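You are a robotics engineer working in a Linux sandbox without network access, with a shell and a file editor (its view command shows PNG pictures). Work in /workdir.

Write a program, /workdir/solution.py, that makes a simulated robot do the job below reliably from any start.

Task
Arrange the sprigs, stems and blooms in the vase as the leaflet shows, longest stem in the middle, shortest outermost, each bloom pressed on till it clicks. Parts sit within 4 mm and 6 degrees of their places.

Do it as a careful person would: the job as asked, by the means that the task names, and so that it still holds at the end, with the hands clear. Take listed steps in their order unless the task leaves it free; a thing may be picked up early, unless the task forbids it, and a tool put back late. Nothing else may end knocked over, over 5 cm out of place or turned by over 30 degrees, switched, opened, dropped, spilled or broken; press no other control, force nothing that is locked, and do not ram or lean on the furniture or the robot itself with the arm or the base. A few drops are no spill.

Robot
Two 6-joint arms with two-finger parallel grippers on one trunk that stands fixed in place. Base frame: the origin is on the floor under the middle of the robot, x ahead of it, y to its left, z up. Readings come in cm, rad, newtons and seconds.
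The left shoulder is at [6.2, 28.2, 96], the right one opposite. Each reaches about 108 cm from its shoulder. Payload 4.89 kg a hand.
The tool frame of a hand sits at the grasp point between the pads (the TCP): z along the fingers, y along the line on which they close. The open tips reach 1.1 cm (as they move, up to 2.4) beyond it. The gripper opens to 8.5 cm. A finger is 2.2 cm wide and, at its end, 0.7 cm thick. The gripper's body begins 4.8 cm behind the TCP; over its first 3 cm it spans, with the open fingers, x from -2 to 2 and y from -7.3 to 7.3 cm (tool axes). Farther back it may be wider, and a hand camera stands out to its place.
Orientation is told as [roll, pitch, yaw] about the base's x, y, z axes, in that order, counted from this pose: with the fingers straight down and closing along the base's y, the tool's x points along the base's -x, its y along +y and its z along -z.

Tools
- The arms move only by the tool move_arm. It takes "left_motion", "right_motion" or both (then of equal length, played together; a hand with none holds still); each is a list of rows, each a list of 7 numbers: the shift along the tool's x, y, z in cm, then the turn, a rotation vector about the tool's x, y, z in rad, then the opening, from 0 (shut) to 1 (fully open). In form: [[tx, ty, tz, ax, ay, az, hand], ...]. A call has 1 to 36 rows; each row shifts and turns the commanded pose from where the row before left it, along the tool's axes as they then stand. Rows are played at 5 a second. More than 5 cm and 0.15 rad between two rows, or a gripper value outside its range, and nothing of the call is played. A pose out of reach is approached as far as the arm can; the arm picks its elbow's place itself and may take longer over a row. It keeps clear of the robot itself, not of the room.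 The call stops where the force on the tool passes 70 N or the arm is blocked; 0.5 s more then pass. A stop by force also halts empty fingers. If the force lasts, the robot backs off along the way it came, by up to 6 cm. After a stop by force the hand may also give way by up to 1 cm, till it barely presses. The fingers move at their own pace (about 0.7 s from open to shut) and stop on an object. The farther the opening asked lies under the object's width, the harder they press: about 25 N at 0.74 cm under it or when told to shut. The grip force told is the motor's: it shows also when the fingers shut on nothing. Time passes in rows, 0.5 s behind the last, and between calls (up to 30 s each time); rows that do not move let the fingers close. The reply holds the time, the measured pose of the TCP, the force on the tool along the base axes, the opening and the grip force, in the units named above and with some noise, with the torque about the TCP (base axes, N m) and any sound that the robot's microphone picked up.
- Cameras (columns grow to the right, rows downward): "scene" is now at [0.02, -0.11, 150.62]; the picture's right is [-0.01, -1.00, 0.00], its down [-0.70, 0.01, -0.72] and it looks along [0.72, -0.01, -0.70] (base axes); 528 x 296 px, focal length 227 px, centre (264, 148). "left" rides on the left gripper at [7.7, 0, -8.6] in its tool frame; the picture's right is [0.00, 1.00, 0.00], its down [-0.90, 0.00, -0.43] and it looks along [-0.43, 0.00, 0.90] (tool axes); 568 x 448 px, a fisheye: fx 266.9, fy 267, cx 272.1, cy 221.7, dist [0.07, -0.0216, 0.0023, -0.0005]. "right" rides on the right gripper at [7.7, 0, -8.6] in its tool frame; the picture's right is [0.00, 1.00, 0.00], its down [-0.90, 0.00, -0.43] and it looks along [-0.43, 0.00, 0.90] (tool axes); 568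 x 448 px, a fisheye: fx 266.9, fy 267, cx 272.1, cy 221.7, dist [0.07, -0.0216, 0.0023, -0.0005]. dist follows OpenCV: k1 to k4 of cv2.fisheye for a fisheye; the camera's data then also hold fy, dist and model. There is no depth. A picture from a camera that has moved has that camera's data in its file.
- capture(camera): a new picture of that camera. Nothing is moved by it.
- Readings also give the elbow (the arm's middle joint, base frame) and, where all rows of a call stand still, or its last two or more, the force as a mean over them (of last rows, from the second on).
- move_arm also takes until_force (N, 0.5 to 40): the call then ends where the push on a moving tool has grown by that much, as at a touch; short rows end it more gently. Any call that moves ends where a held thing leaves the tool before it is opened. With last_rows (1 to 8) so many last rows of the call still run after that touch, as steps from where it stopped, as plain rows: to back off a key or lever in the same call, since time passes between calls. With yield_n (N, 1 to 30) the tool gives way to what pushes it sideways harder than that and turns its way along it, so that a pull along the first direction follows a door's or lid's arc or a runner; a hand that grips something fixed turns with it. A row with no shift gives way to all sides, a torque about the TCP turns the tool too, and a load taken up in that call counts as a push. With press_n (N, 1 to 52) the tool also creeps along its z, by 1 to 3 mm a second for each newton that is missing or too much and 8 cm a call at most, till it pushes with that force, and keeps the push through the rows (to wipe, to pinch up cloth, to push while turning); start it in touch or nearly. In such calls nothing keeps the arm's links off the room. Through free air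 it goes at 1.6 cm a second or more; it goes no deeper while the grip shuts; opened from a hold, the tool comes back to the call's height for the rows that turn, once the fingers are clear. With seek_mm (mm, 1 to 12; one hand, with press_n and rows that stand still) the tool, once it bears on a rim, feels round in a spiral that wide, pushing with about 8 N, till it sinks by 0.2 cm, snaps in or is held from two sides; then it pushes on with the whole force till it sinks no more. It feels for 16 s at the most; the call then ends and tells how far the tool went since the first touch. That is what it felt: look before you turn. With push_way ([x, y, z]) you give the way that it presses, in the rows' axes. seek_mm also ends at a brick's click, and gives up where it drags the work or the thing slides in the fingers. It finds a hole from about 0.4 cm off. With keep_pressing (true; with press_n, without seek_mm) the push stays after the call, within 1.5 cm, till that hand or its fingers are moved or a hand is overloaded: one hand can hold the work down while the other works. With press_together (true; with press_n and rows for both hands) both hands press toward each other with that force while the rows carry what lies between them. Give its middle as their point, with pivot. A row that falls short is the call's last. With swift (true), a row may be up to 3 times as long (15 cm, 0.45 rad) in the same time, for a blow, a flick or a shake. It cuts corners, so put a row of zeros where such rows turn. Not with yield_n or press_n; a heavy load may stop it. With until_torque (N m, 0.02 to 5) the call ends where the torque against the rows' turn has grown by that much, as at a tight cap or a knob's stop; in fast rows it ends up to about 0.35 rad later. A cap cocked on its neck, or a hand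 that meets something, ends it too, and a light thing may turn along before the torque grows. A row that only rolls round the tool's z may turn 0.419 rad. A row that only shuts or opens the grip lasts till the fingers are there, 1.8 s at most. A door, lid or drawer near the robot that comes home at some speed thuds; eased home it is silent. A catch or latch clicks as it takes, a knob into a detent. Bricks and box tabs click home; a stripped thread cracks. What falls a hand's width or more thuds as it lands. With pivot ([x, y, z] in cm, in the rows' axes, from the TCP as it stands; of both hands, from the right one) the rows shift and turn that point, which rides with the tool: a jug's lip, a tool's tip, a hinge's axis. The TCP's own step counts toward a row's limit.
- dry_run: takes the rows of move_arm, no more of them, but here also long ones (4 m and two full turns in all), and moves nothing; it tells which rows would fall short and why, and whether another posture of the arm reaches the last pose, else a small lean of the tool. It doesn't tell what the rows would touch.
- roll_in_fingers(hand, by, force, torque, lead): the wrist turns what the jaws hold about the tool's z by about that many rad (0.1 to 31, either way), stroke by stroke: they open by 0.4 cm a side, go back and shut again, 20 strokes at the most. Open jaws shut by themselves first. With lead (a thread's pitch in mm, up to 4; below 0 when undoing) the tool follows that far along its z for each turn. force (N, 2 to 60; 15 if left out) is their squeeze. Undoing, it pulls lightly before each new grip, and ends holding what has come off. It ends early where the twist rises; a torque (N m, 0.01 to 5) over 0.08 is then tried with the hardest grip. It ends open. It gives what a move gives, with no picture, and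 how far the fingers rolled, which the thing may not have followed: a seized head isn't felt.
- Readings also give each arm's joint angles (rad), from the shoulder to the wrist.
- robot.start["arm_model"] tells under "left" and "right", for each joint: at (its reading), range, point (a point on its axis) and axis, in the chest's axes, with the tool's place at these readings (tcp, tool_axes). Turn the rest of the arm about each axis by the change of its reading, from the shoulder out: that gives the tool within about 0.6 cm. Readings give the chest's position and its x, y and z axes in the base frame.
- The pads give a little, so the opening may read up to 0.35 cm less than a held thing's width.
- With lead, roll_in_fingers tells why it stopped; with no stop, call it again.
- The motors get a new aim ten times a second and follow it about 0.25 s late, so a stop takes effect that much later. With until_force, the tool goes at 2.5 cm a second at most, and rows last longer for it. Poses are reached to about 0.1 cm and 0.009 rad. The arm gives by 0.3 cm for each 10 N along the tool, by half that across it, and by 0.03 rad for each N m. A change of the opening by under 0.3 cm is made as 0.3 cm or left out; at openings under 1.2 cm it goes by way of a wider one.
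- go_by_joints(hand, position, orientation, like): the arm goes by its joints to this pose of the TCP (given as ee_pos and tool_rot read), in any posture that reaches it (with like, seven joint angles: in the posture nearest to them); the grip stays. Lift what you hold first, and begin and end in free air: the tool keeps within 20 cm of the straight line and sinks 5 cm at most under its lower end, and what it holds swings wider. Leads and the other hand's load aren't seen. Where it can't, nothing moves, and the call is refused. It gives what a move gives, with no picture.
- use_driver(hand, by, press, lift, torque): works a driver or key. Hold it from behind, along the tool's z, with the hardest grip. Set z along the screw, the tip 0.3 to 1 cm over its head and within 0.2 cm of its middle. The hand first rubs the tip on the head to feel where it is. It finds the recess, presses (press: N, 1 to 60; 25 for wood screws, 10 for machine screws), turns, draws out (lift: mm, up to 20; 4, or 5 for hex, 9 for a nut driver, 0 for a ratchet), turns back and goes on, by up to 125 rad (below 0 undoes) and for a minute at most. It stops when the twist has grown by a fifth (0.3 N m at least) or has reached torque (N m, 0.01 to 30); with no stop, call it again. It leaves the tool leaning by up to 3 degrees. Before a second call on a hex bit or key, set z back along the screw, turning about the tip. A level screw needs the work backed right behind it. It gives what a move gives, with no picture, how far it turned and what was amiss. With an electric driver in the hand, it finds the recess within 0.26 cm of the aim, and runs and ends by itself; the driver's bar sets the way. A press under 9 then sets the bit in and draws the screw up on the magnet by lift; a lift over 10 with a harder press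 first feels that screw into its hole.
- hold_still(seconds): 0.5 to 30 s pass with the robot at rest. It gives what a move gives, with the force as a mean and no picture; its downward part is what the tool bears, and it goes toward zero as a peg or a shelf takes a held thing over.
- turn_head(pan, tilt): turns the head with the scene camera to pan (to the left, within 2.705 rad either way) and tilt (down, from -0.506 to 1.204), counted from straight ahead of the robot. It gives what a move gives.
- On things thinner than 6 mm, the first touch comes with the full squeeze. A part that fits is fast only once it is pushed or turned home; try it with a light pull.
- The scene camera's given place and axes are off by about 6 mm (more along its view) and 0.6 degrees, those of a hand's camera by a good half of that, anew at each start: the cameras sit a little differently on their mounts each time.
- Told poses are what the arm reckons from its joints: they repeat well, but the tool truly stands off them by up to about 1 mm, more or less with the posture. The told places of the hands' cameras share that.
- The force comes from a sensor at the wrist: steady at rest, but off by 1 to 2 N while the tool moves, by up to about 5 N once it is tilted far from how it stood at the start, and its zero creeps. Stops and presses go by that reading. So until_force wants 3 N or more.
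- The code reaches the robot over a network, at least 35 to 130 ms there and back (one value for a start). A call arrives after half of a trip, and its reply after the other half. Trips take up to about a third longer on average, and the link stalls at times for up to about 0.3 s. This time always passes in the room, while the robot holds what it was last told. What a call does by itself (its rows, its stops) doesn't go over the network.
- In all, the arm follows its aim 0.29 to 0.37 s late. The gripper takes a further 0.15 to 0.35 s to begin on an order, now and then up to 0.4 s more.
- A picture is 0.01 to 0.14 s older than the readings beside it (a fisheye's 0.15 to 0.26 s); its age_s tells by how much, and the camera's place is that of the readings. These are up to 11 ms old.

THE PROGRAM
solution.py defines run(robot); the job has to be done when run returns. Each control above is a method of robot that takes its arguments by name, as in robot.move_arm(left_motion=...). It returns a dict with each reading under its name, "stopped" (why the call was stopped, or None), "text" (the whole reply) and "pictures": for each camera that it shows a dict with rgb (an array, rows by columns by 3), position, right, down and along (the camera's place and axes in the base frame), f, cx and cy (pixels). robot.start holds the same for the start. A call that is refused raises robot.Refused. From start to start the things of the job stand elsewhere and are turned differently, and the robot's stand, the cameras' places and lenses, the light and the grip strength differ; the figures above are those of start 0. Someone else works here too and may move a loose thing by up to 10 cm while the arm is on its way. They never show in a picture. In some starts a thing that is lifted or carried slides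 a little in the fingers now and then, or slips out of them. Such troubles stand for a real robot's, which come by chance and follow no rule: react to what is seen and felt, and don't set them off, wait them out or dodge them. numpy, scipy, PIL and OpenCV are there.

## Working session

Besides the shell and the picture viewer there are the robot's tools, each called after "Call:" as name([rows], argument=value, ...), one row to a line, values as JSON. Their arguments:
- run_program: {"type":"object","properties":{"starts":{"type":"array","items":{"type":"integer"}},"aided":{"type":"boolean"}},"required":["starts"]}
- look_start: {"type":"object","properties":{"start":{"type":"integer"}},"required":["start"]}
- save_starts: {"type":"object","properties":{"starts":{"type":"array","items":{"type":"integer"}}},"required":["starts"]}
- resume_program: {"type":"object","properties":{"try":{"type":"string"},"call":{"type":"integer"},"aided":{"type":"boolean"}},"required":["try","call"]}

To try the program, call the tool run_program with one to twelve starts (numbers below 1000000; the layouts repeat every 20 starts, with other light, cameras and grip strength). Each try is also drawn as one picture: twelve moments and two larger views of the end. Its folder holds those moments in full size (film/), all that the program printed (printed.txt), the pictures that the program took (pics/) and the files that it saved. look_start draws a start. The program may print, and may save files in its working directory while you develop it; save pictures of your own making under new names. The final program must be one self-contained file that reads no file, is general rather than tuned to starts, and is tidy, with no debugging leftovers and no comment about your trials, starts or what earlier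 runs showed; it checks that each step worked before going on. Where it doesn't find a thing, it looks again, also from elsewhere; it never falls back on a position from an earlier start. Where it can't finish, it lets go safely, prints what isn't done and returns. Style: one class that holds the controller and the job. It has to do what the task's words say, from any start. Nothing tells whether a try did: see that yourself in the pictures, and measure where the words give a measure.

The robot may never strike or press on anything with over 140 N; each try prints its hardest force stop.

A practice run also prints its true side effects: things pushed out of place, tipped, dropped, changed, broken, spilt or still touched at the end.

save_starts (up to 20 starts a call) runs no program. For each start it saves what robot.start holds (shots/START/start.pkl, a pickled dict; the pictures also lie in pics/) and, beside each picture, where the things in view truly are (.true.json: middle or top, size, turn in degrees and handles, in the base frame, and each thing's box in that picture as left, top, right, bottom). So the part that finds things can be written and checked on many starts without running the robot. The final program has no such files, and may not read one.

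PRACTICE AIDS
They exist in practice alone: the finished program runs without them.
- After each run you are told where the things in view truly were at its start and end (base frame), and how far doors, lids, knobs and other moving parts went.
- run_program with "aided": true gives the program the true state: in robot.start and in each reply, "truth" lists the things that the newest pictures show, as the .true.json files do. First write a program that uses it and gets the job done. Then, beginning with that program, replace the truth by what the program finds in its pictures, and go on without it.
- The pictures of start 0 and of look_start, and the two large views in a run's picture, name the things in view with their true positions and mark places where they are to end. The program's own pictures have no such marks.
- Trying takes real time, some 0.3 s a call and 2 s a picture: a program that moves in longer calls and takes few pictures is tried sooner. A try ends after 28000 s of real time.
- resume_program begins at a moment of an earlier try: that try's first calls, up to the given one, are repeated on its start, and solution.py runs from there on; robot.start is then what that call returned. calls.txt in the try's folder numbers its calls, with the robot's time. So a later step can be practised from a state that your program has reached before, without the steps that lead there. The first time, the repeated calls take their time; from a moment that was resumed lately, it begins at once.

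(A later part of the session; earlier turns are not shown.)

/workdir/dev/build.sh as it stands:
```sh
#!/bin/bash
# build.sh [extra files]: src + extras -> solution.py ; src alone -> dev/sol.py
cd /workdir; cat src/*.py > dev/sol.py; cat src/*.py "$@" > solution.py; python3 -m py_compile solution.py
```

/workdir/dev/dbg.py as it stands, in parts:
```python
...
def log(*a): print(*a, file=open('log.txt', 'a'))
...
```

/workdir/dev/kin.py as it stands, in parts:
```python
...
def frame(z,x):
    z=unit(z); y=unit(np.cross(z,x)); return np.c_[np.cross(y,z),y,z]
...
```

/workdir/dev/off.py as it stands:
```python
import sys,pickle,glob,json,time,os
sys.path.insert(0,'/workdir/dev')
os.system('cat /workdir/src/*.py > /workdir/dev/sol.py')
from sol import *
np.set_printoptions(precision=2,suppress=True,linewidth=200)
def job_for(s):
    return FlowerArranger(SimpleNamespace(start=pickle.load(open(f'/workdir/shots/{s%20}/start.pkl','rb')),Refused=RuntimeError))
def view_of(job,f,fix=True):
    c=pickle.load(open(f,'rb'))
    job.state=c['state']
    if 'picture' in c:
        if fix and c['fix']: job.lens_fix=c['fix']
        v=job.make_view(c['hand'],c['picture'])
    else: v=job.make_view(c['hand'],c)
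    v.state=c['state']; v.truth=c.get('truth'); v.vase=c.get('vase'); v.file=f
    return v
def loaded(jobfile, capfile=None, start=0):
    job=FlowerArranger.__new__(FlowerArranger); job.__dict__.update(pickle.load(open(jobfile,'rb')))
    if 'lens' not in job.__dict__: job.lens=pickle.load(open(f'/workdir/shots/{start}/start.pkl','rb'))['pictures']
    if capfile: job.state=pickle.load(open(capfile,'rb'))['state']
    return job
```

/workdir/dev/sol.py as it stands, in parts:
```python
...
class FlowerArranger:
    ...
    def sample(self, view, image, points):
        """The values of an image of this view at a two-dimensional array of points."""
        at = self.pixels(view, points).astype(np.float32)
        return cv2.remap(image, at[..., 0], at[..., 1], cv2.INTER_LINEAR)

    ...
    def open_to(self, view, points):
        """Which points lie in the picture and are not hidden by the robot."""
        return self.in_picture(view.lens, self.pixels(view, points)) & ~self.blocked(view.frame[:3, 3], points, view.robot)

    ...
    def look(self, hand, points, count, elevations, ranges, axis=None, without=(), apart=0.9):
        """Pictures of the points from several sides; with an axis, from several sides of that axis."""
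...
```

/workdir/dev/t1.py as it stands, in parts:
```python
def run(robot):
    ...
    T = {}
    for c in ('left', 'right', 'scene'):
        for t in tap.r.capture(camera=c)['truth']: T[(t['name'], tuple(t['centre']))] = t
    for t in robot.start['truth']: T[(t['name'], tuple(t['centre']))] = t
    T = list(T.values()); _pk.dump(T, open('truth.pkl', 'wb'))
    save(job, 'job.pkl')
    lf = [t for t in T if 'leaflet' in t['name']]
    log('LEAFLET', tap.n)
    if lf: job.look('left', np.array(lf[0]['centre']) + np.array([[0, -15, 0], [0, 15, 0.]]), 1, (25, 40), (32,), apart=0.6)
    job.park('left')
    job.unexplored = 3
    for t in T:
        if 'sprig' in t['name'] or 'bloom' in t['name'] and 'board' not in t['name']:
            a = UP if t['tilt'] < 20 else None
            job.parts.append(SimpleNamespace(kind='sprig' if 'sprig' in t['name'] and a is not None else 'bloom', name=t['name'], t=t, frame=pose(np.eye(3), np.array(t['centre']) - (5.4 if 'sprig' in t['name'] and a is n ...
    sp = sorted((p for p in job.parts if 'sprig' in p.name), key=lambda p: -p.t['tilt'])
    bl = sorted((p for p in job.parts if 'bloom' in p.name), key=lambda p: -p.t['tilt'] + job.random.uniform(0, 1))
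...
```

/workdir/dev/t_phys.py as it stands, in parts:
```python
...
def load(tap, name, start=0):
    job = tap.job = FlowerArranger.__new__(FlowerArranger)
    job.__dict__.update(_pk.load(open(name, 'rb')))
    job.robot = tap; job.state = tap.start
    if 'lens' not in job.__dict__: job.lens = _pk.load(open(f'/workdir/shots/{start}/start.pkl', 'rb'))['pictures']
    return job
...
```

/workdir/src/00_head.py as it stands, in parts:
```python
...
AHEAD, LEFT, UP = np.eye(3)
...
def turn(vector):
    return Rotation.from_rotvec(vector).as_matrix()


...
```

```bash
cd /workdir/runs; ls; sed 's/_motion//' 015_start25/log.txt | cut -c1-200 | grep -v capture
```

```text
002_start1
003_start0
004_start12
005_start0
005_start12
005_start6
006_start0
007_start0
008_start0
009_start0
010_start0
011_start0
012_start0
013_start0
014_start0
015_start20
015_start25
1 move t 2.2 {'left': 7} | l [77.67, 9.77, 103.43] [-0.178, -0.255, 0.276] F[-0.1, 1.1, 0.0] gap 8.53 0.0  
3 move t 5.1 {'left': 7} | l [74.53, 0.21, 88.84] [-0.002, -0.044, -0.262] F[0.2, 0.4, 0.4] gap 8.53 0.1  
5 move t 8.7 {'left': 13} | l [78.07, 1.88, 91.69] [-0.381, -0.546, -0.944] F[-1.3, -2.1, 0.8] gap 8.53 0.1  
7 move t 13.5 {'left': 19} | l [74.62, 0.29, 88.85] [0.0, -0.043, -2.878] F[0.2, -0.1, 0.4] gap 8.53 0.0  
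9 move t 15.8 {'left': 7} | l [69.27, -4.37, 95.16] [-0.382, -0.169, 2.896] F[0.3, 0.2, -0.2] gap 8.53 0.0  
11 move t 22.0 {'left': 26} | l [56.5, 33.66, 113.31] [0.016, -0.199, 0.005] F[0.5, 0.5, -0.2] gap 8.53 0.0  
12 move t 25.0 {'right': 10} | r [74.57, 0.19, 88.81] [-0.002, -0.045, 0.522] F[-0.8, 0.1, -0.2] gap 8.53 0.1  
14 move t 28.5 {'right': 13} | r [78.62, -0.55, 91.66] [0.394, -0.55, 1.202] F[-0.4, -0.8, -0.8] gap 8.53 0.1  
16 move t 33.3 {'right': 19} | r [74.48, 0.32, 88.83] [0.002, -0.037, 3.14] F[-0.6, -0.1, -0.1] gap 8.53 0.0  
18 move t 35.5 {'right': 6} | r [66.07, 7.92, 92.01] [0.391, 0.25, 2.939] F[0.2, 0.8, 1.2] gap 8.53 0.1  
VASE (array([74.33,  1.02, 80.52]), np.float64(-164.76461380290837)) 19
SURVEY right 19
20 move t 39.2 {'right': 8} | r [78.43, -15.25, 93.25] [0.078, 0.433, 2.127] F[-0.2, 0.3, 1.0] gap 8.53 0.1  
22 move t 41.8 {'right': 8} | r [79.63, -27.84, 92.31] [0.001, -0.217, 1.567] F[-0.2, 0.1, 0.2] gap 8.53 0.0  
24 move t 44.5 {'right': 9} | r [71.19, -19.87, 91.89] [-0.293, -0.154, 0.742] F[0.2, -0.2, 0.5] gap 8.53 0.1  
26 move t 47.0 {'right': 8} | r [56.6, -33.48, 113.52] [-0.025, -0.2, 0.002] F[0.0, 0.3, 0.6] gap 8.53 0.1  
SURVEY left 26
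27 move t 49.8 {'left': 10} | l [84.69, 37.84, 95.92] [-0.014, -0.302, 0.006] F[0.0, 0.6, 0.1] gap 8.53 0.1  
29 move t 52.5 {'left': 9} | l [84.69, 29.47, 91.22] [0.286, -0.147, 0.824] F[0.2, 0.1, 0.0] gap 8.53 0.0  
31 move t 56.7 {'left': 16} | l [86.47, 46.66, 90.91] [0.347, 0.551, 2.264] F[-0.8, -1.2, 1.2] gap 8.53 0.1  
LEAFLET 32
33 move t 61.6 {'left': 18} | l [56.61, 33.65, 113.52] [0.022, -0.195, -0.005] F[0.3, 0.6, 0.0] gap 8.53 0.0  
CLOSE leaf sprig [90.5, -12.8, 75.2] 33
34 move t 65.3 {'right': 14} | r [91.58, -12.01, 81.83] [0.0, -0.042, 0.264] F[-0.6, 0.1, -0.3] gap 8.53 0.1  
36 move t 69.4 {'right': 15} | r [89.78, -10.76, 81.68] [-0.002, -0.564, -1.052] F[0.7, 0.0, 1.0] gap 8.53 0.0  
CLOSE leaf sprig [85.5, -31.4, 80.3] 37
38 move t 72.7 {'right': 11} | r [86.76, -32.08, 86.95] [0.002, -0.049, -0.787] F[-0.3, -0.1, 0.2] gap 8.53 0.0  
40 move t 75.5 {'right': 9} | r [91.45, -37.7, 86.37] [0.7, 0.033, -0.239] F[0.1, -0.2, -0.4] gap 8.53 0.0  
CLOSE red bloom [68.3, -23.0, 76.4] 41
42 move t 78.2 {'right': 8} | r [71.03, -24.81, 82.31] [0.377, 0.156, 0.103] F[-0.2, -0.1, -0.7] gap 8.53 0.1  
44 move t 81.0 {'right': 9} | r [69.32, -20.63, 82.75] [-0.335, -0.225, -0.291] F[0.0, -0.1, 0.3] gap 8.53 0.1  
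```

```bash
cd /workdir; python3 - <<'EOF'
s=open('dev/t1.py').read()
s=s.replace("if lf: job.look('left', np.array(lf[0]['centre']) + np.array([[0, -15, 0], [0, 15, 0.]]), 1, (25, 40), (32,), apart=0.6)",
"job.look('left', np.array([max(t['centre'][0] for t in T if 'bloom board' in t['name'] or 'orange' in t['name']) + 29, 0, 87]) + np.array([[0, -15, 0], [0, 15, 0.]]), 1, (25, 40), (32,), apart=0.6)")
open('dev/t1.py','w').write(s)
EOF
dev/build.sh dev/dbg.py dev/t_phys.py dev/t1.py
```

```text
(no output)
```

Call:
run_program(starts=[21,22,23,26,27,29,30,33,35,36,37,39], aided=true)

```text
start 21: the program ran to its end; ended at 87 s after 51 calls; force stops 0; side effects: none; picture: runs/016_start21/film.png
truly, at the start (base frame, cm): blue and white vase middle [85.8, 9.7, 77.2], turned -39.0 degrees; short flower stem middle [96.2, 38.3, 76.4], turned -74.0 degrees; medium flower stem middle [92.5, 51.3, 76.4], turned -74.0 degrees; long flower stem middle [94.9, 42.7, 76.4], turned -74.0 degrees; medium flower stem middle [97.4, 34.0, 76.4], turned -74.0 degrees; short flower stem middle [93.7, 47.0, 76.4], turned -74.0 degrees; leaf sprig middle [95.2, -18.1, 80.4], turned -159.0 degrees; leaf sprig middle [95.1, -25.9, 80.3], turned -134.0 degrees; pink bloom middle [86.9, -21.5, 76.8], turned 176.0 degrees; yellow bloom middle [78.0, -6.0, 76.8], turned -148.0 degrees; orange bloom middle [87.4, -13.5, 76.8], turned 176.0 degrees; purple bloom middle [83.5, -28.3, 76.8], turned -172.0 degrees; red bloom middle [75.3, -15.5, 75.5], turned 73.0 degrees; bloom board middle [87.6, -17.5, 75.5], turned -94.0 degrees
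truly, at the end (base frame, cm): blue and white vase middle [85.8, 9.7, 77.2], turned -39.0 degrees; leaf sprig middle [99.1, -4.6, 75.2], turned 7.0 degrees; leaf sprig middle [95.2, -18.1, 80.4], turned -159.0 degrees; leaf sprig middle [95.1, -25.9, 80.3], turned -134.0 degrees; pink bloom middle [86.9, -21.5, 76.8], turned 176.0 degrees; yellow bloom middle [78.0, -6.0, 76.8], turned -148.0 degrees; orange bloom middle [87.4, -13.5, 76.8], turned 176.0 degrees; purple bloom middle [83.5, -28.3, 76.8], turned -172.0 degrees; red bloom middle [75.3, -15.5, 75.5], turned 73.0 degrees; bloom board middle [87.6, -17.5, 75.5], turned -94.0 degrees
real 142

start 22: the program ran to its end; ended at 85 s after 51 calls; force stops 0; side effects: none; picture: runs/016_start22/film.png
truly, at the start (base frame, cm): blue and white vase middle [81.2, 8.7, 77.2], turned 54.0 degrees; short flower stem middle [86.3, 36.2, 76.4], turned -101.0 degrees; medium flower stem middle [88.8, 49.4, 76.4], turned -101.0 degrees; long flower stem middle [87.1, 40.6, 76.4], turned -101.0 degrees; medium flower stem middle [85.5, 31.7, 76.4], turned -101.0 degrees; short flower stem middle [88.0, 45.0, 76.4], turned -101.0 degrees; leaf sprig middle [96.5, 5.8, 75.2], turned 128.0 degrees; leaf sprig middle [89.1, -18.2, 80.4], turned -156.0 degrees; leaf sprig middle [88.0, -26.2, 77.2], turned 110.0 degrees; pink bloom middle [80.9, -22.0, 76.8], turned 179.0 degrees; yellow bloom middle [72.9, -12.3, 76.8], turned 23.0 degrees; orange bloom middle [81.1, -14.0, 76.8], turned 179.0 degrees; purple bloom middle [72.7, -23.8, 76.8], turned 66.0 degrees; red bloom middle [81.7, -6.6, 76.8], turned 166.0 degrees; bloom board middle [81.5, -18.0, 75.5], turned -91.0 degrees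; stem board middle [87.1, 40.6, 75.2], turned -101.0 degrees
truly, at the end (base frame, cm): blue and white vase middle [81.2, 8.7, 77.2], turned 54.0 degrees; short flower stem middle [86.3, 36.2, 76.4], turned -101.0 degrees; medium flower stem middle [88.8, 49.4, 76.4], turned -101.0 degrees; long flower stem middle [87.1, 40.6, 76.4], turned -101.0 degrees; medium flower stem middle [85.5, 31.7, 76.4], turned -101.0 degrees; short flower stem middle [88.0, 45.0, 76.4], turned -101.0 degrees; leaf sprig middle [96.5, 5.8, 75.2], turned 128.0 degrees; leaf sprig middle [89.1, -18.2, 80.4], turned -156.0 degrees; leaf sprig middle [88.0, -26.2, 77.2], turned 110.0 degrees; pink bloom middle [80.9, -22.0, 76.8], turned 179.0 degrees; yellow bloom middle [72.9, -12.3, 76.8], turned 23.0 degrees; orange bloom middle [81.1, -14.0, 76.8], turned 179.0 degrees; purple bloom middle [72.7, -23.8, 76.8], turned 66.0 degrees; red bloom middle [81.7, -6.6, 76.8], turned 166.0 degrees; bloom board middle [81.5, -18.0, 75.5], turned -91.0 degrees; flower leaflet middle [118.1, 2.7, 87.3], turned -97.0 degrees
real 135

start 23: the program ran to its end; ended at 89 s after 50 calls; force stops 0; side effects: none; picture: runs/016_start23/film.png
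truly, at the start (base frame, cm): blue and white vase middle [85.3, 10.5, 77.2], turned 39.0 degrees; short flower stem middle [91.0, 32.5, 76.4], turned -89.0 degrees; medium flower stem middle [90.9, 46.0, 76.4], turned -89.0 degrees; long flower stem middle [91.0, 37.0, 76.4], turned -89.0 degrees; medium flower stem middle [91.1, 28.0, 76.4], turned -89.0 degrees; short flower stem middle [91.0, 41.5, 76.4], turned -89.0 degrees; leaf sprig middle [94.9, -10.8, 75.2], turned -79.0 degrees; leaf sprig middle [88.5, -14.3, 77.7], turned -77.0 degrees; leaf sprig middle [90.5, -26.4, 80.3], turned -130.0 degrees; pink bloom middle [83.6, -26.1, 76.8], turned -84.0 degrees; yellow bloom middle [73.9, -7.8, 76.8], turned -142.0 degrees; orange bloom middle [82.0, -14.5, 76.8], turned -180.0 degrees; purple bloom middle [72.7, -29.4, 76.8], turned -137.0 degrees; red bloom middle [72.6, -17.9, 76.8], turned -146.0 degrees
truly, at the end (base frame, cm): blue and white vase middle [85.3, 10.5, 77.2], turned 39.0 degrees; short flower stem middle [91.0, 32.5, 76.4], turned -89.0 degrees; medium flower stem middle [90.9, 46.0, 76.4], turned -89.0 degrees; long flower stem middle [91.0, 37.0, 76.4], turned -89.0 degrees; medium flower stem middle [91.1, 28.0, 76.4], turned -89.0 degrees; short flower stem middle [91.0, 41.5, 76.4], turned -89.0 degrees; leaf sprig middle [94.9, -10.8, 75.2], turned -79.0 degrees; leaf sprig middle [88.5, -14.3, 77.7], turned -77.0 degrees; leaf sprig middle [90.5, -26.4, 80.3], turned -130.0 degrees; pink bloom middle [83.6, -26.1, 76.8], turned -84.0 degrees; yellow bloom middle [73.9, -7.8, 76.8], turned -142.0 degrees; orange bloom middle [82.0, -14.5, 76.8], turned -180.0 degrees; purple bloom middle [72.7, -29.4, 76.8], turned -137.0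 degrees; red bloom middle [72.6, -17.9, 76.8], turned -146.0 degrees; bloom board middle [82.5, -18.5, 75.5], turned -90.0 degrees
real 147

start 26: the program ran to its end; ended at 84 s after 50 calls; force stops 0; side effects: none; picture: runs/016_start26/film.png
truly, at the start (base frame, cm): blue and white vase middle [81.2, 3.2, 77.2], turned 9.0 degrees; short flower stem middle [83.4, 33.8, 76.4], turned -81.0 degrees; medium flower stem middle [81.3, 47.1, 76.4], turned -81.0 degrees; long flower stem middle [82.7, 38.2, 76.4], turned -81.0 degrees; medium flower stem middle [84.1, 29.3, 76.4], turned -81.0 degrees; short flower stem middle [82.0, 42.7, 76.4], turned -81.0 degrees; leaf sprig middle [85.8, -11.9, 75.8], turned -25.0 degrees; leaf sprig middle [85.1, -23.6, 80.4], turned -155.0 degrees; leaf sprig middle [85.5, -31.4, 80.3], turned -130.0 degrees; pink bloom middle [77.0, -27.5, 76.8], turned -180.0 degrees; yellow bloom middle [69.8, -19.6, 76.8], turned -1.0 degrees; orange bloom middle [77.0, -19.5, 76.8], turned -180.0 degrees; purple bloom middle [67.8, -36.9, 75.9], turned -19.0 degrees; red bloom middle [77.8, -11.0, 75.9], turned -120.0 degrees; bloom board middle [77.5, -23.5, 75.5], turned -90.0 degrees
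truly, at the end (base frame, cm): blue and white vase middle [81.2, 3.2, 77.2], turned 9.0 degrees; short flower stem middle [83.4, 33.8, 76.4], turned -81.0 degrees; medium flower stem middle [81.3, 47.1, 76.4], turned -81.0 degrees; long flower stem middle [82.7, 38.2, 76.4], turned -81.0 degrees; medium flower stem middle [84.1, 29.3, 76.4], turned -81.0 degrees; short flower stem middle [82.0, 42.7, 76.4], turned -81.0 degrees; leaf sprig middle [85.8, -11.9, 75.8], turned -25.0 degrees; leaf sprig middle [85.1, -23.6, 80.4], turned -155.0 degrees; pink bloom middle [77.0, -27.5, 76.8], turned -180.0 degrees; yellow bloom middle [69.8, -19.6, 76.8], turned -1.0 degrees; orange bloom middle [77.0, -19.5, 76.8], turned -180.0 degrees; purple bloom middle [67.8, -36.9, 75.9], turned -19.0 degrees; red bloom middle [77.8, -11.0, 75.9], turned -120.0 degrees; bloom board middle [77.5, -23.5, 75.5], turned -90.0 degrees; flower leaflet middle [111.3, -3.6, 87.3], turned -102.0 degrees
real 143

start 27: the program ran to its end; ended at 83 s after 50 calls; force stops 0; side effects: none; picture: runs/016_start27/film.png
truly, at the start (base frame, cm): blue and white vase middle [78.7, 7.2, 77.2], turned 137.0 degrees; short flower stem middle [81.7, 35.6, 76.4], turned -106.0 degrees; medium flower stem middle [85.4, 48.6, 76.4], turned -106.0 degrees; long flower stem middle [82.9, 40.0, 76.4], turned -106.0 degrees; medium flower stem middle [80.4, 31.3, 76.4], turned -106.0 degrees; short flower stem middle [84.2, 44.3, 76.4], turned -106.0 degrees; leaf sprig middle [79.1, -9.1, 75.6], turned 132.0 degrees; leaf sprig middle [86.1, -23.6, 80.4], turned -152.0 degrees; leaf sprig middle [86.9, -31.4, 80.3], turned -127.0 degrees; pink bloom middle [78.2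, -28.0, 76.8], turned -177.0 degrees; yellow bloom middle [67.6, -15.5, 76.8], turned 142.0 degrees; orange bloom middle [77.8, -20.0, 76.8], turned -177.0 degrees; purple bloom middle [70.3, -33.6, 76.8], turned -81.0 degrees; red bloom middle [67.9, -23.7, 76.8], turned -2.0 degrees; bloom board middle [78.5, -24.0, 75.5], turned -87.0 degrees
truly, at the end (base frame, cm): blue and white vase middle [78.7, 7.2, 77.2], turned 137.0 degrees; leaf sprig middle [79.1, -9.1, 75.6], turned 132.0 degrees; leaf sprig middle [86.1, -23.6, 80.4], turned -152.0 degrees; leaf sprig middle [86.9, -31.4, 80.3], turned -127.0 degrees; pink bloom middle [78.2, -28.0, 76.8], turned -177.0 degrees; yellow bloom middle [67.6, -15.5, 76.8], turned 142.0 degrees; orange bloom middle [77.8, -20.0, 76.8], turned -177.0 degrees; purple bloom middle [70.3, -33.6, 76.8], turned -81.0 degrees; red bloom middle [67.9, -23.7, 76.8], turned -2.0 degrees; bloom board middle [78.5, -24.0, 75.5], turned -87.0 degrees; flower leaflet middle [105.2, -3.3, 87.3], turned -92.0 degrees
real 134

start 29: the program ran to its end; ended at 81 s after 50 calls; force stops 0; side effects: none; picture: runs/016_start29/film.png
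truly, at the start (base frame, cm): blue and white vase middle [77.6, 4.2, 77.2], turned -105.0 degrees; short flower stem middle [78.0, 29.7, 76.4], turned -80.0 degrees; medium flower stem middle [75.6, 43.0, 76.4], turned -80.0 degrees; long flower stem middle [77.2, 34.1, 76.4], turned -80.0 degrees; medium flower stem middle [78.8, 25.3, 76.4], turned -80.0 degrees; short flower stem middle [76.4, 38.6, 76.4], turned -80.0 degrees; leaf sprig middle [79.1, -12.5, 75.6], turned 94.0 degrees; leaf sprig middle [82.8, -24.0, 80.4], turned -151.0 degrees; leaf sprig middle [83.7, -31.8, 80.3], turned -126.0 degrees; pink bloom middle [75.0, -28.5, 76.8], turned -176.0 degrees; yellow bloom middle [69.5, -13.6, 76.8], turned -170.0 degrees; orange bloom middle [74.5, -20.5, 76.8], turned -176.0 degrees; purple bloom middle [68.7, -35.9, 76.8], turned -127.0 degrees; red bloom middle [65.3, -26.8, 76.8], turned 86.0 degrees; bloom board middle [75.2, -24.5, 75.5], turned -86.0 degrees; stem board middle [77.2, 34.1, 75.2], turned -80.0 degrees
truly, at the end (base frame, cm): blue and white vase middle [77.6, 4.2, 77.2], turned -105.0 degrees; short flower stem middle [78.0, 29.7, 76.4], turned -80.0 degrees; long flower stem middle [77.2, 34.1, 76.4], turned -80.0 degrees; medium flower stem middle [78.8, 25.3, 76.4], turned -80.0 degrees; leaf sprig middle [79.1, -12.5, 75.6], turned 94.0 degrees; leaf sprig middle [82.8, -24.0, 80.4], turned -151.0 degrees; leaf sprig middle [83.7, -31.8, 80.3], turned -126.0 degrees; pink bloom middle [75.0, -28.5, 76.8], turned -176.0 degrees; yellow bloom middle [69.5, -13.6, 76.8], turned -170.0 degrees; orange bloom middle [74.5, -20.5, 76.8], turned -176.0 degrees; purple bloom middle [68.7, -35.9, 76.8], turned -127.0 degrees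; red bloom middle [65.3, -26.8, 76.8], turned 86.0 degrees; bloom board middle [75.2, -24.5, 75.5], turned -86.0 degrees; flower leaflet middle [107.9, 9.9, 87.3], turned -78.0 degrees; stem board middle [77.2, 34.1, 75.2], turned -80.0 degrees
real 149

start 30: the program ran to its end; ended at 83 s after 50 calls; force stops 0; side effects: none; picture: runs/016_start30/film.png
truly, at the start (base frame, cm): blue and white vase middle [72.3, 13.9, 77.2], turned -154.0 degrees; short flower stem middle [78.2, 43.2, 76.4], turned -99.0 degrees; medium flower stem middle [80.3, 56.6, 76.4], turned -99.0 degrees; long flower stem middle [78.9, 47.7, 76.4], turned -99.0 degrees; medium flower stem middle [77.5, 38.8, 76.4], turned -99.0 degrees; short flower stem middle [79.6, 52.1, 76.4], turned -99.0 degrees; leaf sprig middle [89.4, 8.7, 75.2], turned 80.0 degrees; leaf sprig middle [78.1, -7.8, 75.6], turned -130.0 degrees; leaf sprig middle [84.3, -22.0, 80.3], turned -131.0 degrees; pink bloom middle [76.7, -20.4, 76.8], turned -173.0 degrees; yellow bloom middle [68.8, -7.5, 76.8], turned 92.0 degrees; orange bloom middle [77.5, 0.8, 75.5], turned -23.0 degrees; purple bloom middle [67.3, -25.6, 76.8], turned -8.0 degrees; red bloom middle [66.3, -15.0, 76.8], turned -78.0 degrees; stem board middle [78.9, 47.7, 75.2], turned -99.0 degrees; bloom board middle [76.5, -13.9, 75.5], turned -91.0 degrees
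truly, at the end (base frame, cm): blue and white vase middle [72.3, 13.9, 77.2], turned -154.0 degrees; medium flower stem middle [80.3, 56.6, 76.4], turned -99.0 degrees; long flower stem middle [78.9, 47.7, 76.4], turned -99.0 degrees; leaf sprig middle [89.4, 8.7, 75.2], turned 80.0 degrees; leaf sprig middle [78.1, -7.8, 75.6], turned -130.0 degrees; leaf sprig middle [84.3, -22.0, 80.3], turned -131.0 degrees; pink bloom middle [76.7, -20.4, 76.8], turned -173.0 degrees; yellow bloom middle [68.8, -7.5, 76.8], turned 92.0 degrees; orange bloom middle [77.5, 0.8, 75.5], turned -23.0 degrees; purple bloom middle [67.3, -25.6, 76.8], turned -8.0 degrees; red bloom middle [66.3, -15.0, 76.8], turned -78.0 degrees; bloom board middle [76.5, -13.9, 75.5], turned -91.0 degrees; flower leaflet middle [107.7, 8.5, 87.3], turned -79.0 degrees
real 146

start 33: the program ran to its end; ended at 83 s after 50 calls; force stops 0; side effects: none; picture: runs/016_start33/film.png
truly, at the start (base frame, cm): blue and white vase middle [72.8, 5.2, 77.2], turned 171.0 degrees; short flower stem middle [78.7, 31.4, 76.4], turned -93.0 degrees; medium flower stem middle [79.4, 44.9, 76.4], turned -93.0 degrees; long flower stem middle [78.9, 35.9, 76.4], turned -93.0 degrees; medium flower stem middle [78.4, 27.0, 76.4], turned -93.0 degrees; short flower stem middle [79.1, 40.4, 76.4], turned -93.0 degrees; leaf sprig middle [94.3, -9.0, 75.2], turned 139.0 degrees; leaf sprig middle [85.2, -24.0, 80.4], turned -154.0 degrees; leaf sprig middle [85.8, -31.8, 80.3], turned -129.0 degrees; pink bloom middle [77.2, -28.1, 76.8], turned -179.0 degrees; yellow bloom middle [77.9, -10.9, 75.9], turned -177.0 degrees; orange bloom middle [70.4, -14.0, 76.8], turned -108.0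 degrees; purple bloom middle [67.3, -37.9, 75.5], turned -113.0 degrees; red bloom middle [67.2, -29.2, 76.8], turned -2.0 degrees; bloom board middle [77.7, -24.1, 75.5], turned -89.0 degrees; stem board middle [78.9, 35.9, 75.2], turned -93.0 degrees
truly, at the end (base frame, cm): blue and white vase middle [72.8, 5.2, 77.2], turned 171.0 degrees; medium flower stem middle [79.4, 44.9, 76.4], turned -93.0 degrees; long flower stem middle [78.9, 35.9, 76.4], turned -93.0 degrees; medium flower stem middle [78.4, 27.0, 76.4], turned -93.0 degrees; leaf sprig middle [94.3, -9.0, 75.2], turned 139.0 degrees; leaf sprig middle [85.2, -24.0, 80.4], turned -154.0 degrees; leaf sprig middle [85.8, -31.8, 80.3], turned -129.0 degrees; pink bloom middle [77.2, -28.1, 76.8], turned -179.0 degrees; yellow bloom middle [77.9, -10.9, 75.9], turned -177.0 degrees; orange bloom middle [70.4, -14.0, 76.8], turned -108.0 degrees; purple bloom middle [67.3, -37.9, 75.5], turned -113.0 degrees; red bloom middle [67.2, -29.2, 76.8], turned -2.0 degrees; bloom board middle [77.7, -24.1, 75.5], turned -89.0 degrees; stem board middle [78.9, 35.9, 75.2], turned -93.0 degrees
real 138

start 35: the program ran to its end; ended at 83 s after 50 calls; force stops 0; side effects: none; picture: runs/016_start35/film.png
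truly, at the start (base frame, cm): blue and white vase middle [84.1, 7.0, 77.2], turned 71.0 degrees; short flower stem middle [96.0, 33.2, 76.4], turned -63.0 degrees; medium flower stem middle [89.8, 45.2, 76.4], turned -63.0 degrees; long flower stem middle [93.9, 37.2, 76.4], turned -63.0 degrees; medium flower stem middle [98.0, 29.2, 76.4], turned -63.0 degrees; short flower stem middle [91.9, 41.2, 76.4], turned -63.0 degrees; leaf sprig middle [99.4, 10.1, 75.2], turned 145.0 degrees; leaf sprig middle [95.1, -18.0, 80.4], turned -152.0 degrees; leaf sprig middle [95.9, -25.8, 80.3], turned -127.0 degrees; pink bloom middle [87.2, -22.4, 76.8], turned -177.0 degrees; yellow bloom middle [74.7, -8.8, 75.5], turned 71.0 degrees; orange bloom middle [87.0, -11.1, 76.8], turned -83.0 degrees; purple bloom middle [76.2, -27.3, 75.9], turned -140.0 degrees; red bloom middle [80.0, -18.7, 76.8], turned -177.0 degrees
truly, at the end (base frame, cm): blue and white vase middle [84.1, 7.0, 77.2], turned 71.0 degrees; short flower stem middle [96.0, 33.2, 76.4], turned -63.0 degrees; long flower stem middle [93.9, 37.2, 76.4], turned -63.0 degrees; medium flower stem middle [98.0, 29.2, 76.4], turned -63.0 degrees; leaf sprig middle [99.4, 10.1, 75.2], turned 145.0 degrees; yellow bloom middle [74.7, -8.8, 75.5], turned 71.0 degrees; orange bloom middle [87.0, -11.1, 76.8], turned -83.0 degrees; purple bloom middle [76.2, -27.3, 75.9], turned -140.0 degrees; red bloom middle [80.0, -18.7, 76.8], turned -177.0 degrees; bloom board middle [87.5, -18.4, 75.5], turned -87.0 degrees
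real 144

start 36: the program ran to its end; ended at 84 s after 50 calls; force stops 0; side effects: none; picture: runs/016_start36/film.png
truly, at the start (base frame, cm): blue and white vase middle [83.3, 8.8, 77.2], turned 75.0 degrees; short flower stem middle [80.1, 36.0, 76.4], turned -105.0 degrees; medium flower stem middle [83.4, 49.1, 76.4], turned -105.0 degrees; long flower stem middle [81.2, 40.3, 76.4], turned -105.0 degrees; medium flower stem middle [78.9, 31.6, 76.4], turned -105.0 degrees; short flower stem middle [82.3, 44.7, 76.4], turned -105.0 degrees; leaf sprig middle [87.8, -7.7, 75.8], turned -123.0 degrees; leaf sprig middle [98.9, -24.1, 74.7], turned -146.0 degrees; leaf sprig middle [90.5, -26.4, 80.3], turned -130.0 degrees; pink bloom middle [82.0, -22.5, 76.8], turned -180.0 degrees; yellow bloom middle [70.1, -6.6, 75.5], turned -56.0 degrees; orange bloom middle [82.0, -14.5, 76.8], turned -180.0 degrees; purple bloom middle [73.5, -23.3, 76.8], turned 25.0 degrees; red bloom middle [82.9, -29.6, 76.8], turned -97.0 degrees; stem board middle [81.2, 40.3, 75.2], turned -105.0 degrees
truly, at the end (base frame, cm): blue and white vase middle [83.3, 8.8, 77.2], turned 75.0 degrees; short flower stem middle [80.1, 36.0, 76.4], turned -105.0 degrees; medium flower stem middle [83.4, 49.1, 76.4], turned -105.0 degrees; long flower stem middle [81.2, 40.3, 76.4], turned -105.0 degrees; medium flower stem middle [78.9, 31.6, 76.4], turned -105.0 degrees; short flower stem middle [82.3, 44.7, 76.4], turned -105.0 degrees; leaf sprig middle [87.8, -7.7, 75.8], turned -123.0 degrees; leaf sprig middle [98.9, -24.1, 74.7], turned -146.0 degrees; leaf sprig middle [90.5, -26.4, 80.3], turned -130.0 degrees; pink bloom middle [82.0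, -22.5, 76.8], turned -180.0 degrees; yellow bloom middle [70.1, -6.6, 75.5], turned -56.0 degrees; orange bloom middle [82.0, -14.5, 76.8], turned -180.0 degrees; purple bloom middle [73.5, -23.3, 76.8], turned 25.0 degrees; red bloom middle [82.9, -29.6, 76.8], turned -97.0 degrees; bloom board middle [82.5, -18.5, 75.5], turned -90.0 degrees
real 146

start 37: the program ran to its end; ended at 83 s after 50 calls; force stops 0; side effects: none; picture: runs/016_start37/film.png
truly, at the start (base frame, cm): blue and white vase middle [83.2, 11.5, 77.2], turned -41.0 degrees; short flower stem middle [94.7, 35.6, 76.4], turned -86.0 degrees; medium flower stem middle [93.9, 49.0, 76.4], turned -86.0 degrees; long flower stem middle [94.4, 40.1, 76.4], turned -86.0 degrees; medium flower stem middle [95.0, 31.1, 76.4], turned -86.0 degrees; short flower stem middle [94.1, 44.6, 76.4], turned -86.0 degrees; leaf sprig middle [103.6, 7.3, 75.2], turned 117.0 degrees; leaf sprig middle [91.1, -12.8, 75.6], turned 3.0 degrees; leaf sprig middle [95.6, -26.3, 80.3], turned -130.0 degrees; pink bloom middle [86.9, -24.8, 76.8], turned 98.0 degrees; yellow bloom middle [80.1, -10.5, 76.8], turned 180.0 degrees; orange bloom middle [87.1, -14.5, 76.8], turned -179.0 degrees; purple bloom middle [75.3, -26.9, 75.9], turned 45.0 degrees; red bloom middle [76.9, -18.2, 76.8], turned 120.0 degrees
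truly, at the end (base frame, cm): blue and white vase middle [83.2, 11.5, 77.2], turned -41.0 degrees; short flower stem middle [94.7, 35.6, 76.4], turned -86.0 degrees; medium flower stem middle [93.9, 49.0, 76.4], turned -86.0 degrees; long flower stem middle [94.4, 40.1, 76.4], turned -86.0 degrees; medium flower stem middle [95.0, 31.1, 76.4], turned -86.0 degrees; short flower stem middle [94.1, 44.6, 76.4], turned -86.0 degrees; leaf sprig middle [103.6, 7.3, 75.2], turned 117.0 degrees; leaf sprig middle [91.1, -12.8, 75.6], turned 3.0 degrees; leaf sprig middle [95.6, -26.3, 80.3], turned -130.0 degrees; pink bloom middle [86.9, -24.8, 76.8], turned 98.0 degrees; yellow bloom middle [80.1, -10.5, 76.8], turned 180.0 degrees; orange bloom middle [87.1, -14.5, 76.8], turned -179.0 degrees; purple bloom middle [75.3, -26.9, 75.9], turned 45.0 degrees; red bloom middle [76.9, -18.2, 76.8], turned 120.0 degrees; bloom board middle [87.6, -18.5, 75.5], turned -90.0 degrees
real 136

start 39: the program ran to its end; ended at 85 s after 50 calls; force stops 0; side effects: none; picture: runs/016_start39/film.png
truly, at the start (base frame, cm): blue and white vase middle [80.2, 10.8, 77.2], turned 147.0 degrees; short flower stem middle [82.2, 45.4, 76.4], turned -91.0 degrees; medium flower stem middle [82.6, 58.9, 76.4], turned -91.0 degrees; long flower stem middle [82.3, 49.9, 76.4], turned -91.0 degrees; medium flower stem middle [82.1, 40.9, 76.4], turned -91.0 degrees; short flower stem middle [82.4, 54.4, 76.4], turned -91.0 degrees; leaf sprig middle [78.5, -1.5, 75.6], turned 78.0 degrees; leaf sprig middle [85.1, -13.6, 80.4], turned -155.0 degrees; leaf sprig middle [85.5, -21.4, 80.3], turned -130.0 degrees; pink bloom middle [77.0, -17.5, 76.8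], turned 180.0 degrees; yellow bloom middle [67.4, -4.0, 76.8], turned 115.0 degrees; orange bloom middle [76.6, -24.6, 76.8], turned -29.0 degrees; purple bloom middle [68.3, -25.2, 76.8], turned -150.0 degrees; red bloom middle [70.0, -13.5, 76.8], turned 180.0 degrees; bloom board middle [77.5, -13.5, 75.5], turned -90.0 degrees
truly, at the end (base frame, cm): blue and white vase middle [80.2, 10.8, 77.2], turned 147.0 degrees; short flower stem middle [82.2, 45.4, 76.4], turned -91.0 degrees; long flower stem middle [82.3, 49.9, 76.4], turned -91.0 degrees; medium flower stem middle [82.1, 40.9, 76.4], turned -91.0 degrees; leaf sprig middle [78.5, -1.5, 75.6], turned 78.0 degrees; leaf sprig middle [85.1, -13.6, 80.4], turned -155.0 degrees; leaf sprig middle [85.5, -21.4, 80.3], turned -130.0 degrees; pink bloom middle [77.0, -17.5, 76.8], turned 180.0 degrees; orange bloom middle [76.6, -24.6, 76.8], turned -29.0 degrees; purple bloom middle [68.3, -25.2, 76.8], turned -150.0 degrees; red bloom middle [70.0, -13.5, 76.8], turned 180.0 degrees; bloom board middle [77.5, -13.5, 75.5], turned -90.0 degrees; flower leaflet middle [110.9, 15.9, 87.3], turned -104.0 degrees
real 146
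```

```bash
cd /workdir/runs; grep -H VASE 016*/log.txt | cut -c1-120; grep -c stopped 016*/log.txt | tr '\n' ' '
```

```text
016_start21/log.txt:VASE (array([85.67,  9.66, 80.5 ]), np.float64(-39.020255651645925)) 20
016_start22/log.txt:VASE (array([81.32,  8.72, 80.41]), np.float64(53.8841498737986)) 20
016_start23/log.txt:VASE (array([85.3 , 10.58, 80.49]), np.float64(38.90215351936689)) 19
016_start26/log.txt:VASE (array([81.24,  3.16, 80.51]), np.float64(8.729362724546338)) 19
016_start27/log.txt:VASE (array([78.64,  7.08, 80.51]), np.float64(136.93800533521588)) 19
016_start29/log.txt:VASE (array([77.67,  4.17, 80.48]), np.float64(-104.8243224698821)) 19
016_start30/log.txt:VASE (array([72.3 , 13.96, 80.51]), np.float64(-153.9871719985102)) 19
016_start33/log.txt:VASE (array([72.91,  5.13, 80.46]), np.float64(170.87207381587163)) 19
016_start35/log.txt:VASE (array([84.05,  6.94, 80.53]), np.float64(71.15675192029866)) 19
016_start36/log.txt:VASE (array([83.31,  8.86, 80.53]), np.float64(74.79678349116237)) 19
016_start37/log.txt:VASE (array([83.24, 11.52, 80.5 ]), np.float64(-41.291780312194014)) 19
016_start39/log.txt:VASE (array([80.16, 10.74, 80.58]), np.float64(146.7681979353984)) 19
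016_start21/log.txt:0 016_start22/log.txt:0 016_start23/log.txt:0 016_start26/log.txt:0 016_start27/log.txt:0 016_start29/log.txt:0 016_start30/log.txt:0 016_start33/log.txt:0 016_start35/log.txt:0 016_start36/log.txt:0 016_start37/log.txt:0 016_start39/log.txt:0 
```

```bash
cd /workdir; cat >> dev/off.py <<'EOF'
def dataset(d):
    import re
    d='/workdir/runs/'+d; job=loaded(d+'/job.pkl'); job.truth=pickle.load(open(d+'/truth.pkl','rb')); groups={}; key='calib'
    for l in open(d+'/log.txt'):
        w=l.split()
        if w[0]=='SURVEY': key='survey'
        elif w[0]=='LEAFLET': key='leaflet'
        elif w[0]=='CLOSE': key=(w[1]+' '+w[2],tuple(json.loads(l[l.index('['):l.index(']')+1])))
        elif w[1]=='capture':
            v=view_of(job,f'{d}/c{int(w[0]):03d}.pkl',fix=False); groups.setdefault(key,[]).append(v)
    return job,groups
SETS=sorted(os.path.basename(d) for d in glob.glob('/workdir/runs/01[567]_*'))
def grid(ims,cols,out='/tmp/a.png'):
    ims=[np.clip(i,0,255).astype(np.uint8) for i in ims]
    while len(ims)%cols: ims.append(0*ims[0])
    cv2.imwrite(out,np.vstack([np.hstack(ims[i:i+cols]) for i in range(0,len(ims),cols)])[...,::-1])
EOF
cat > /tmp/d.py <<'EOF'
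import sys; sys.path.insert(0,'/workdir/dev')
from off import *
ims=[]
for d in SETS:
    job,g=dataset(d)
    if not g.get('leaflet'): continue
    v=g['leaflet'][0]
    lf=[t for t in (v.truth or [])+job.truth if 'leaflet' in t['name']]
    if not lf: print(d,'no truth'); continue
    t=lf[0]; print(d,t['centre'],t['size'],t['yaw'],t['tilt'],[b['centre'] for b in job.truth if 'bloom board' in b['name']])
    R=turn(np.radians(t['yaw'])*UP); up=R[:,1]*np.sin(np.radians(28))+UP*np.cos(np.radians(28))
    a,b=np.meshgrid(np.arange(-25,25,.12),np.arange(17,-17,-.12))
    im=job.sample(v,v.rgb,np.array(t['centre'])+a[...,None]*R[:,0]+b[...,None]*up); cv2.putText(im,d[-2:],(2,14),0,.6,(255,0,0),2); ims.append(im)
grid(ims,4)
EOF
python3 /tmp/d.py
```

```text
015_start20 [108.3, 0.7, 87.3] [42.0, 19.3, 26.5] -92.0 0 [[77.5, -23.5, 75.5]]
016_start21 [121.6, -1.5, 87.3] [42.0, 19.3, 26.5] -89.0 0 [[87.6, -17.5, 75.5]]
016_start22 [118.1, 2.7, 87.3] [42.0, 19.3, 26.5] -97.0 0 [[81.5, -18.0, 75.5]]
016_start23 [115.2, 10.5, 87.3] [42.0, 19.3, 26.5] -86.0 0 []
016_start26 [111.3, -3.6, 87.3] [42.0, 19.3, 26.5] -102.0 0 [[77.5, -23.5, 75.5]]
016_start27 [105.2, -3.3, 87.3] [42.0, 19.3, 26.5] -92.0 0 [[78.5, -24.0, 75.5]]
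016_start29 [107.9, 9.9, 87.3] [42.0, 19.3, 26.5] -78.0 0 [[75.2, -24.5, 75.5]]
016_start30 [107.7, 8.5, 87.3] [42.0, 19.3, 26.5] -79.0 0 [[76.5, -13.9, 75.5]]
016_start33 [113.7, 12.1, 87.3] [42.0, 19.3, 26.5] -92.0 0 [[77.7, -24.1, 75.5]]
016_start35 [126.2, 14.8, 87.3] [42.0, 19.3, 26.5] -90.0 0 []
016_start36 [119.3, 10.4, 87.3] [42.0, 19.3, 26.5] -93.0 0 []
016_start37 [124.0, 14.9, 87.3] [42.0, 19.3, 26.5] -95.0 0 []
016_start39 [110.9, 15.9, 87.3] [42.0, 19.3, 26.5] -104.0 0 [[77.5, -13.5, 75.5]]
```

View /tmp/a.png

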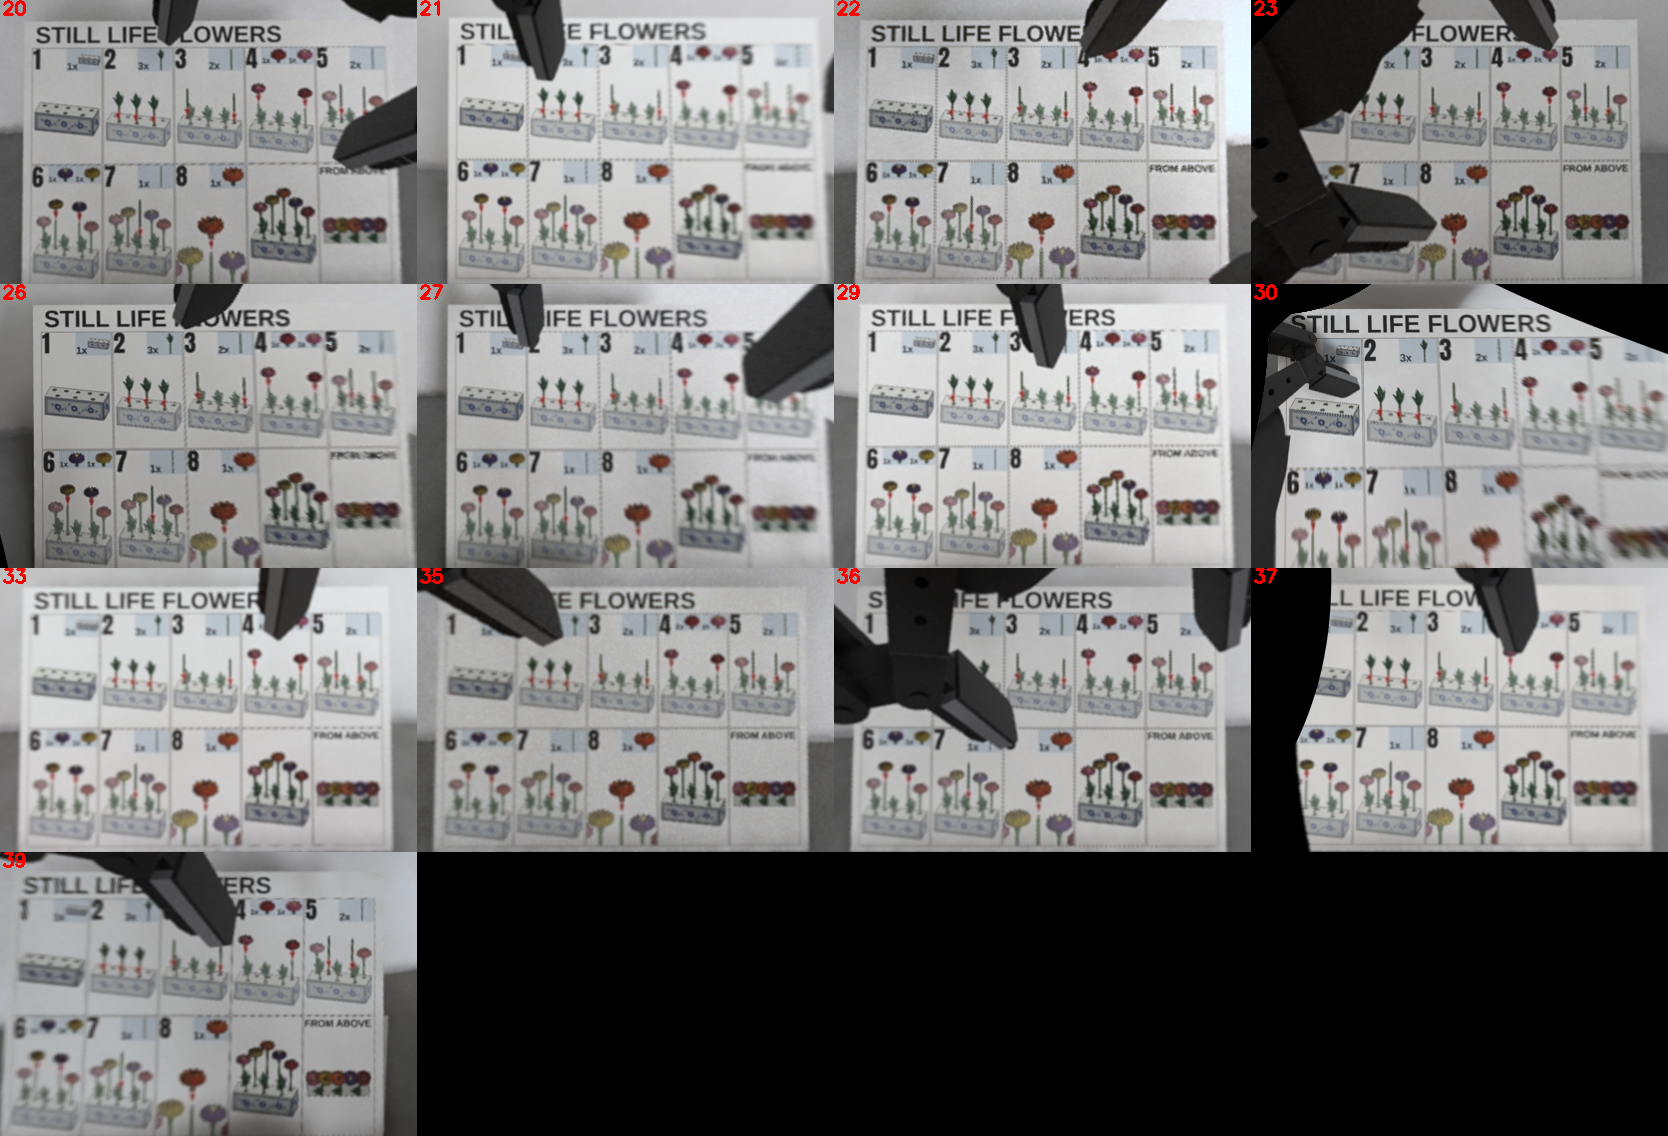

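```bash
cd /workdir; cat > /tmp/d.py <<'EOF'
import sys; sys.path.insert(0,'/workdir/dev')
from off import *
ims=[]
for d in SETS[:12]:
    job,g=dataset(d); vs=g['calib']+g['survey']
    x,y=np.meshgrid(np.arange(122,54,-.3),np.arange(70,-50,-.3),indexing='ij'); P=np.stack([x,y,0*x+job.table+.9],-1)
    st=[]
    for v in vs:
        im=job.sample(v,v.rgb,P); ok=job.open_to(v,P[::4,::4].reshape(-1,3)).reshape(P[::4,::4].shape[:2])
        ok=cv2.resize(ok.astype(np.uint8),im.shape[1::-1],interpolation=cv2.INTER_NEAREST)>0
        ok&=np.linalg.norm(P-v.frame[:3,3],axis=-1)<48
        im[~ok]=np.nan; st.append(im)
    im=np.nan_to_num(np.nanmedian(st,0)); cv2.putText(im,d[-2:],(2,14),0,.6,(255,0,0),2); ims.append(im)
grid(ims,4)
EOF
python3 /tmp/d.py 2>&1 | grep -v -i warn
```

```text
  im=np.nan_to_num(np.nanmedian(st,0)); cv2.putText(im,d[-2:],(2,14),0,.6,(255,0,0),2); ims.append(im)
```

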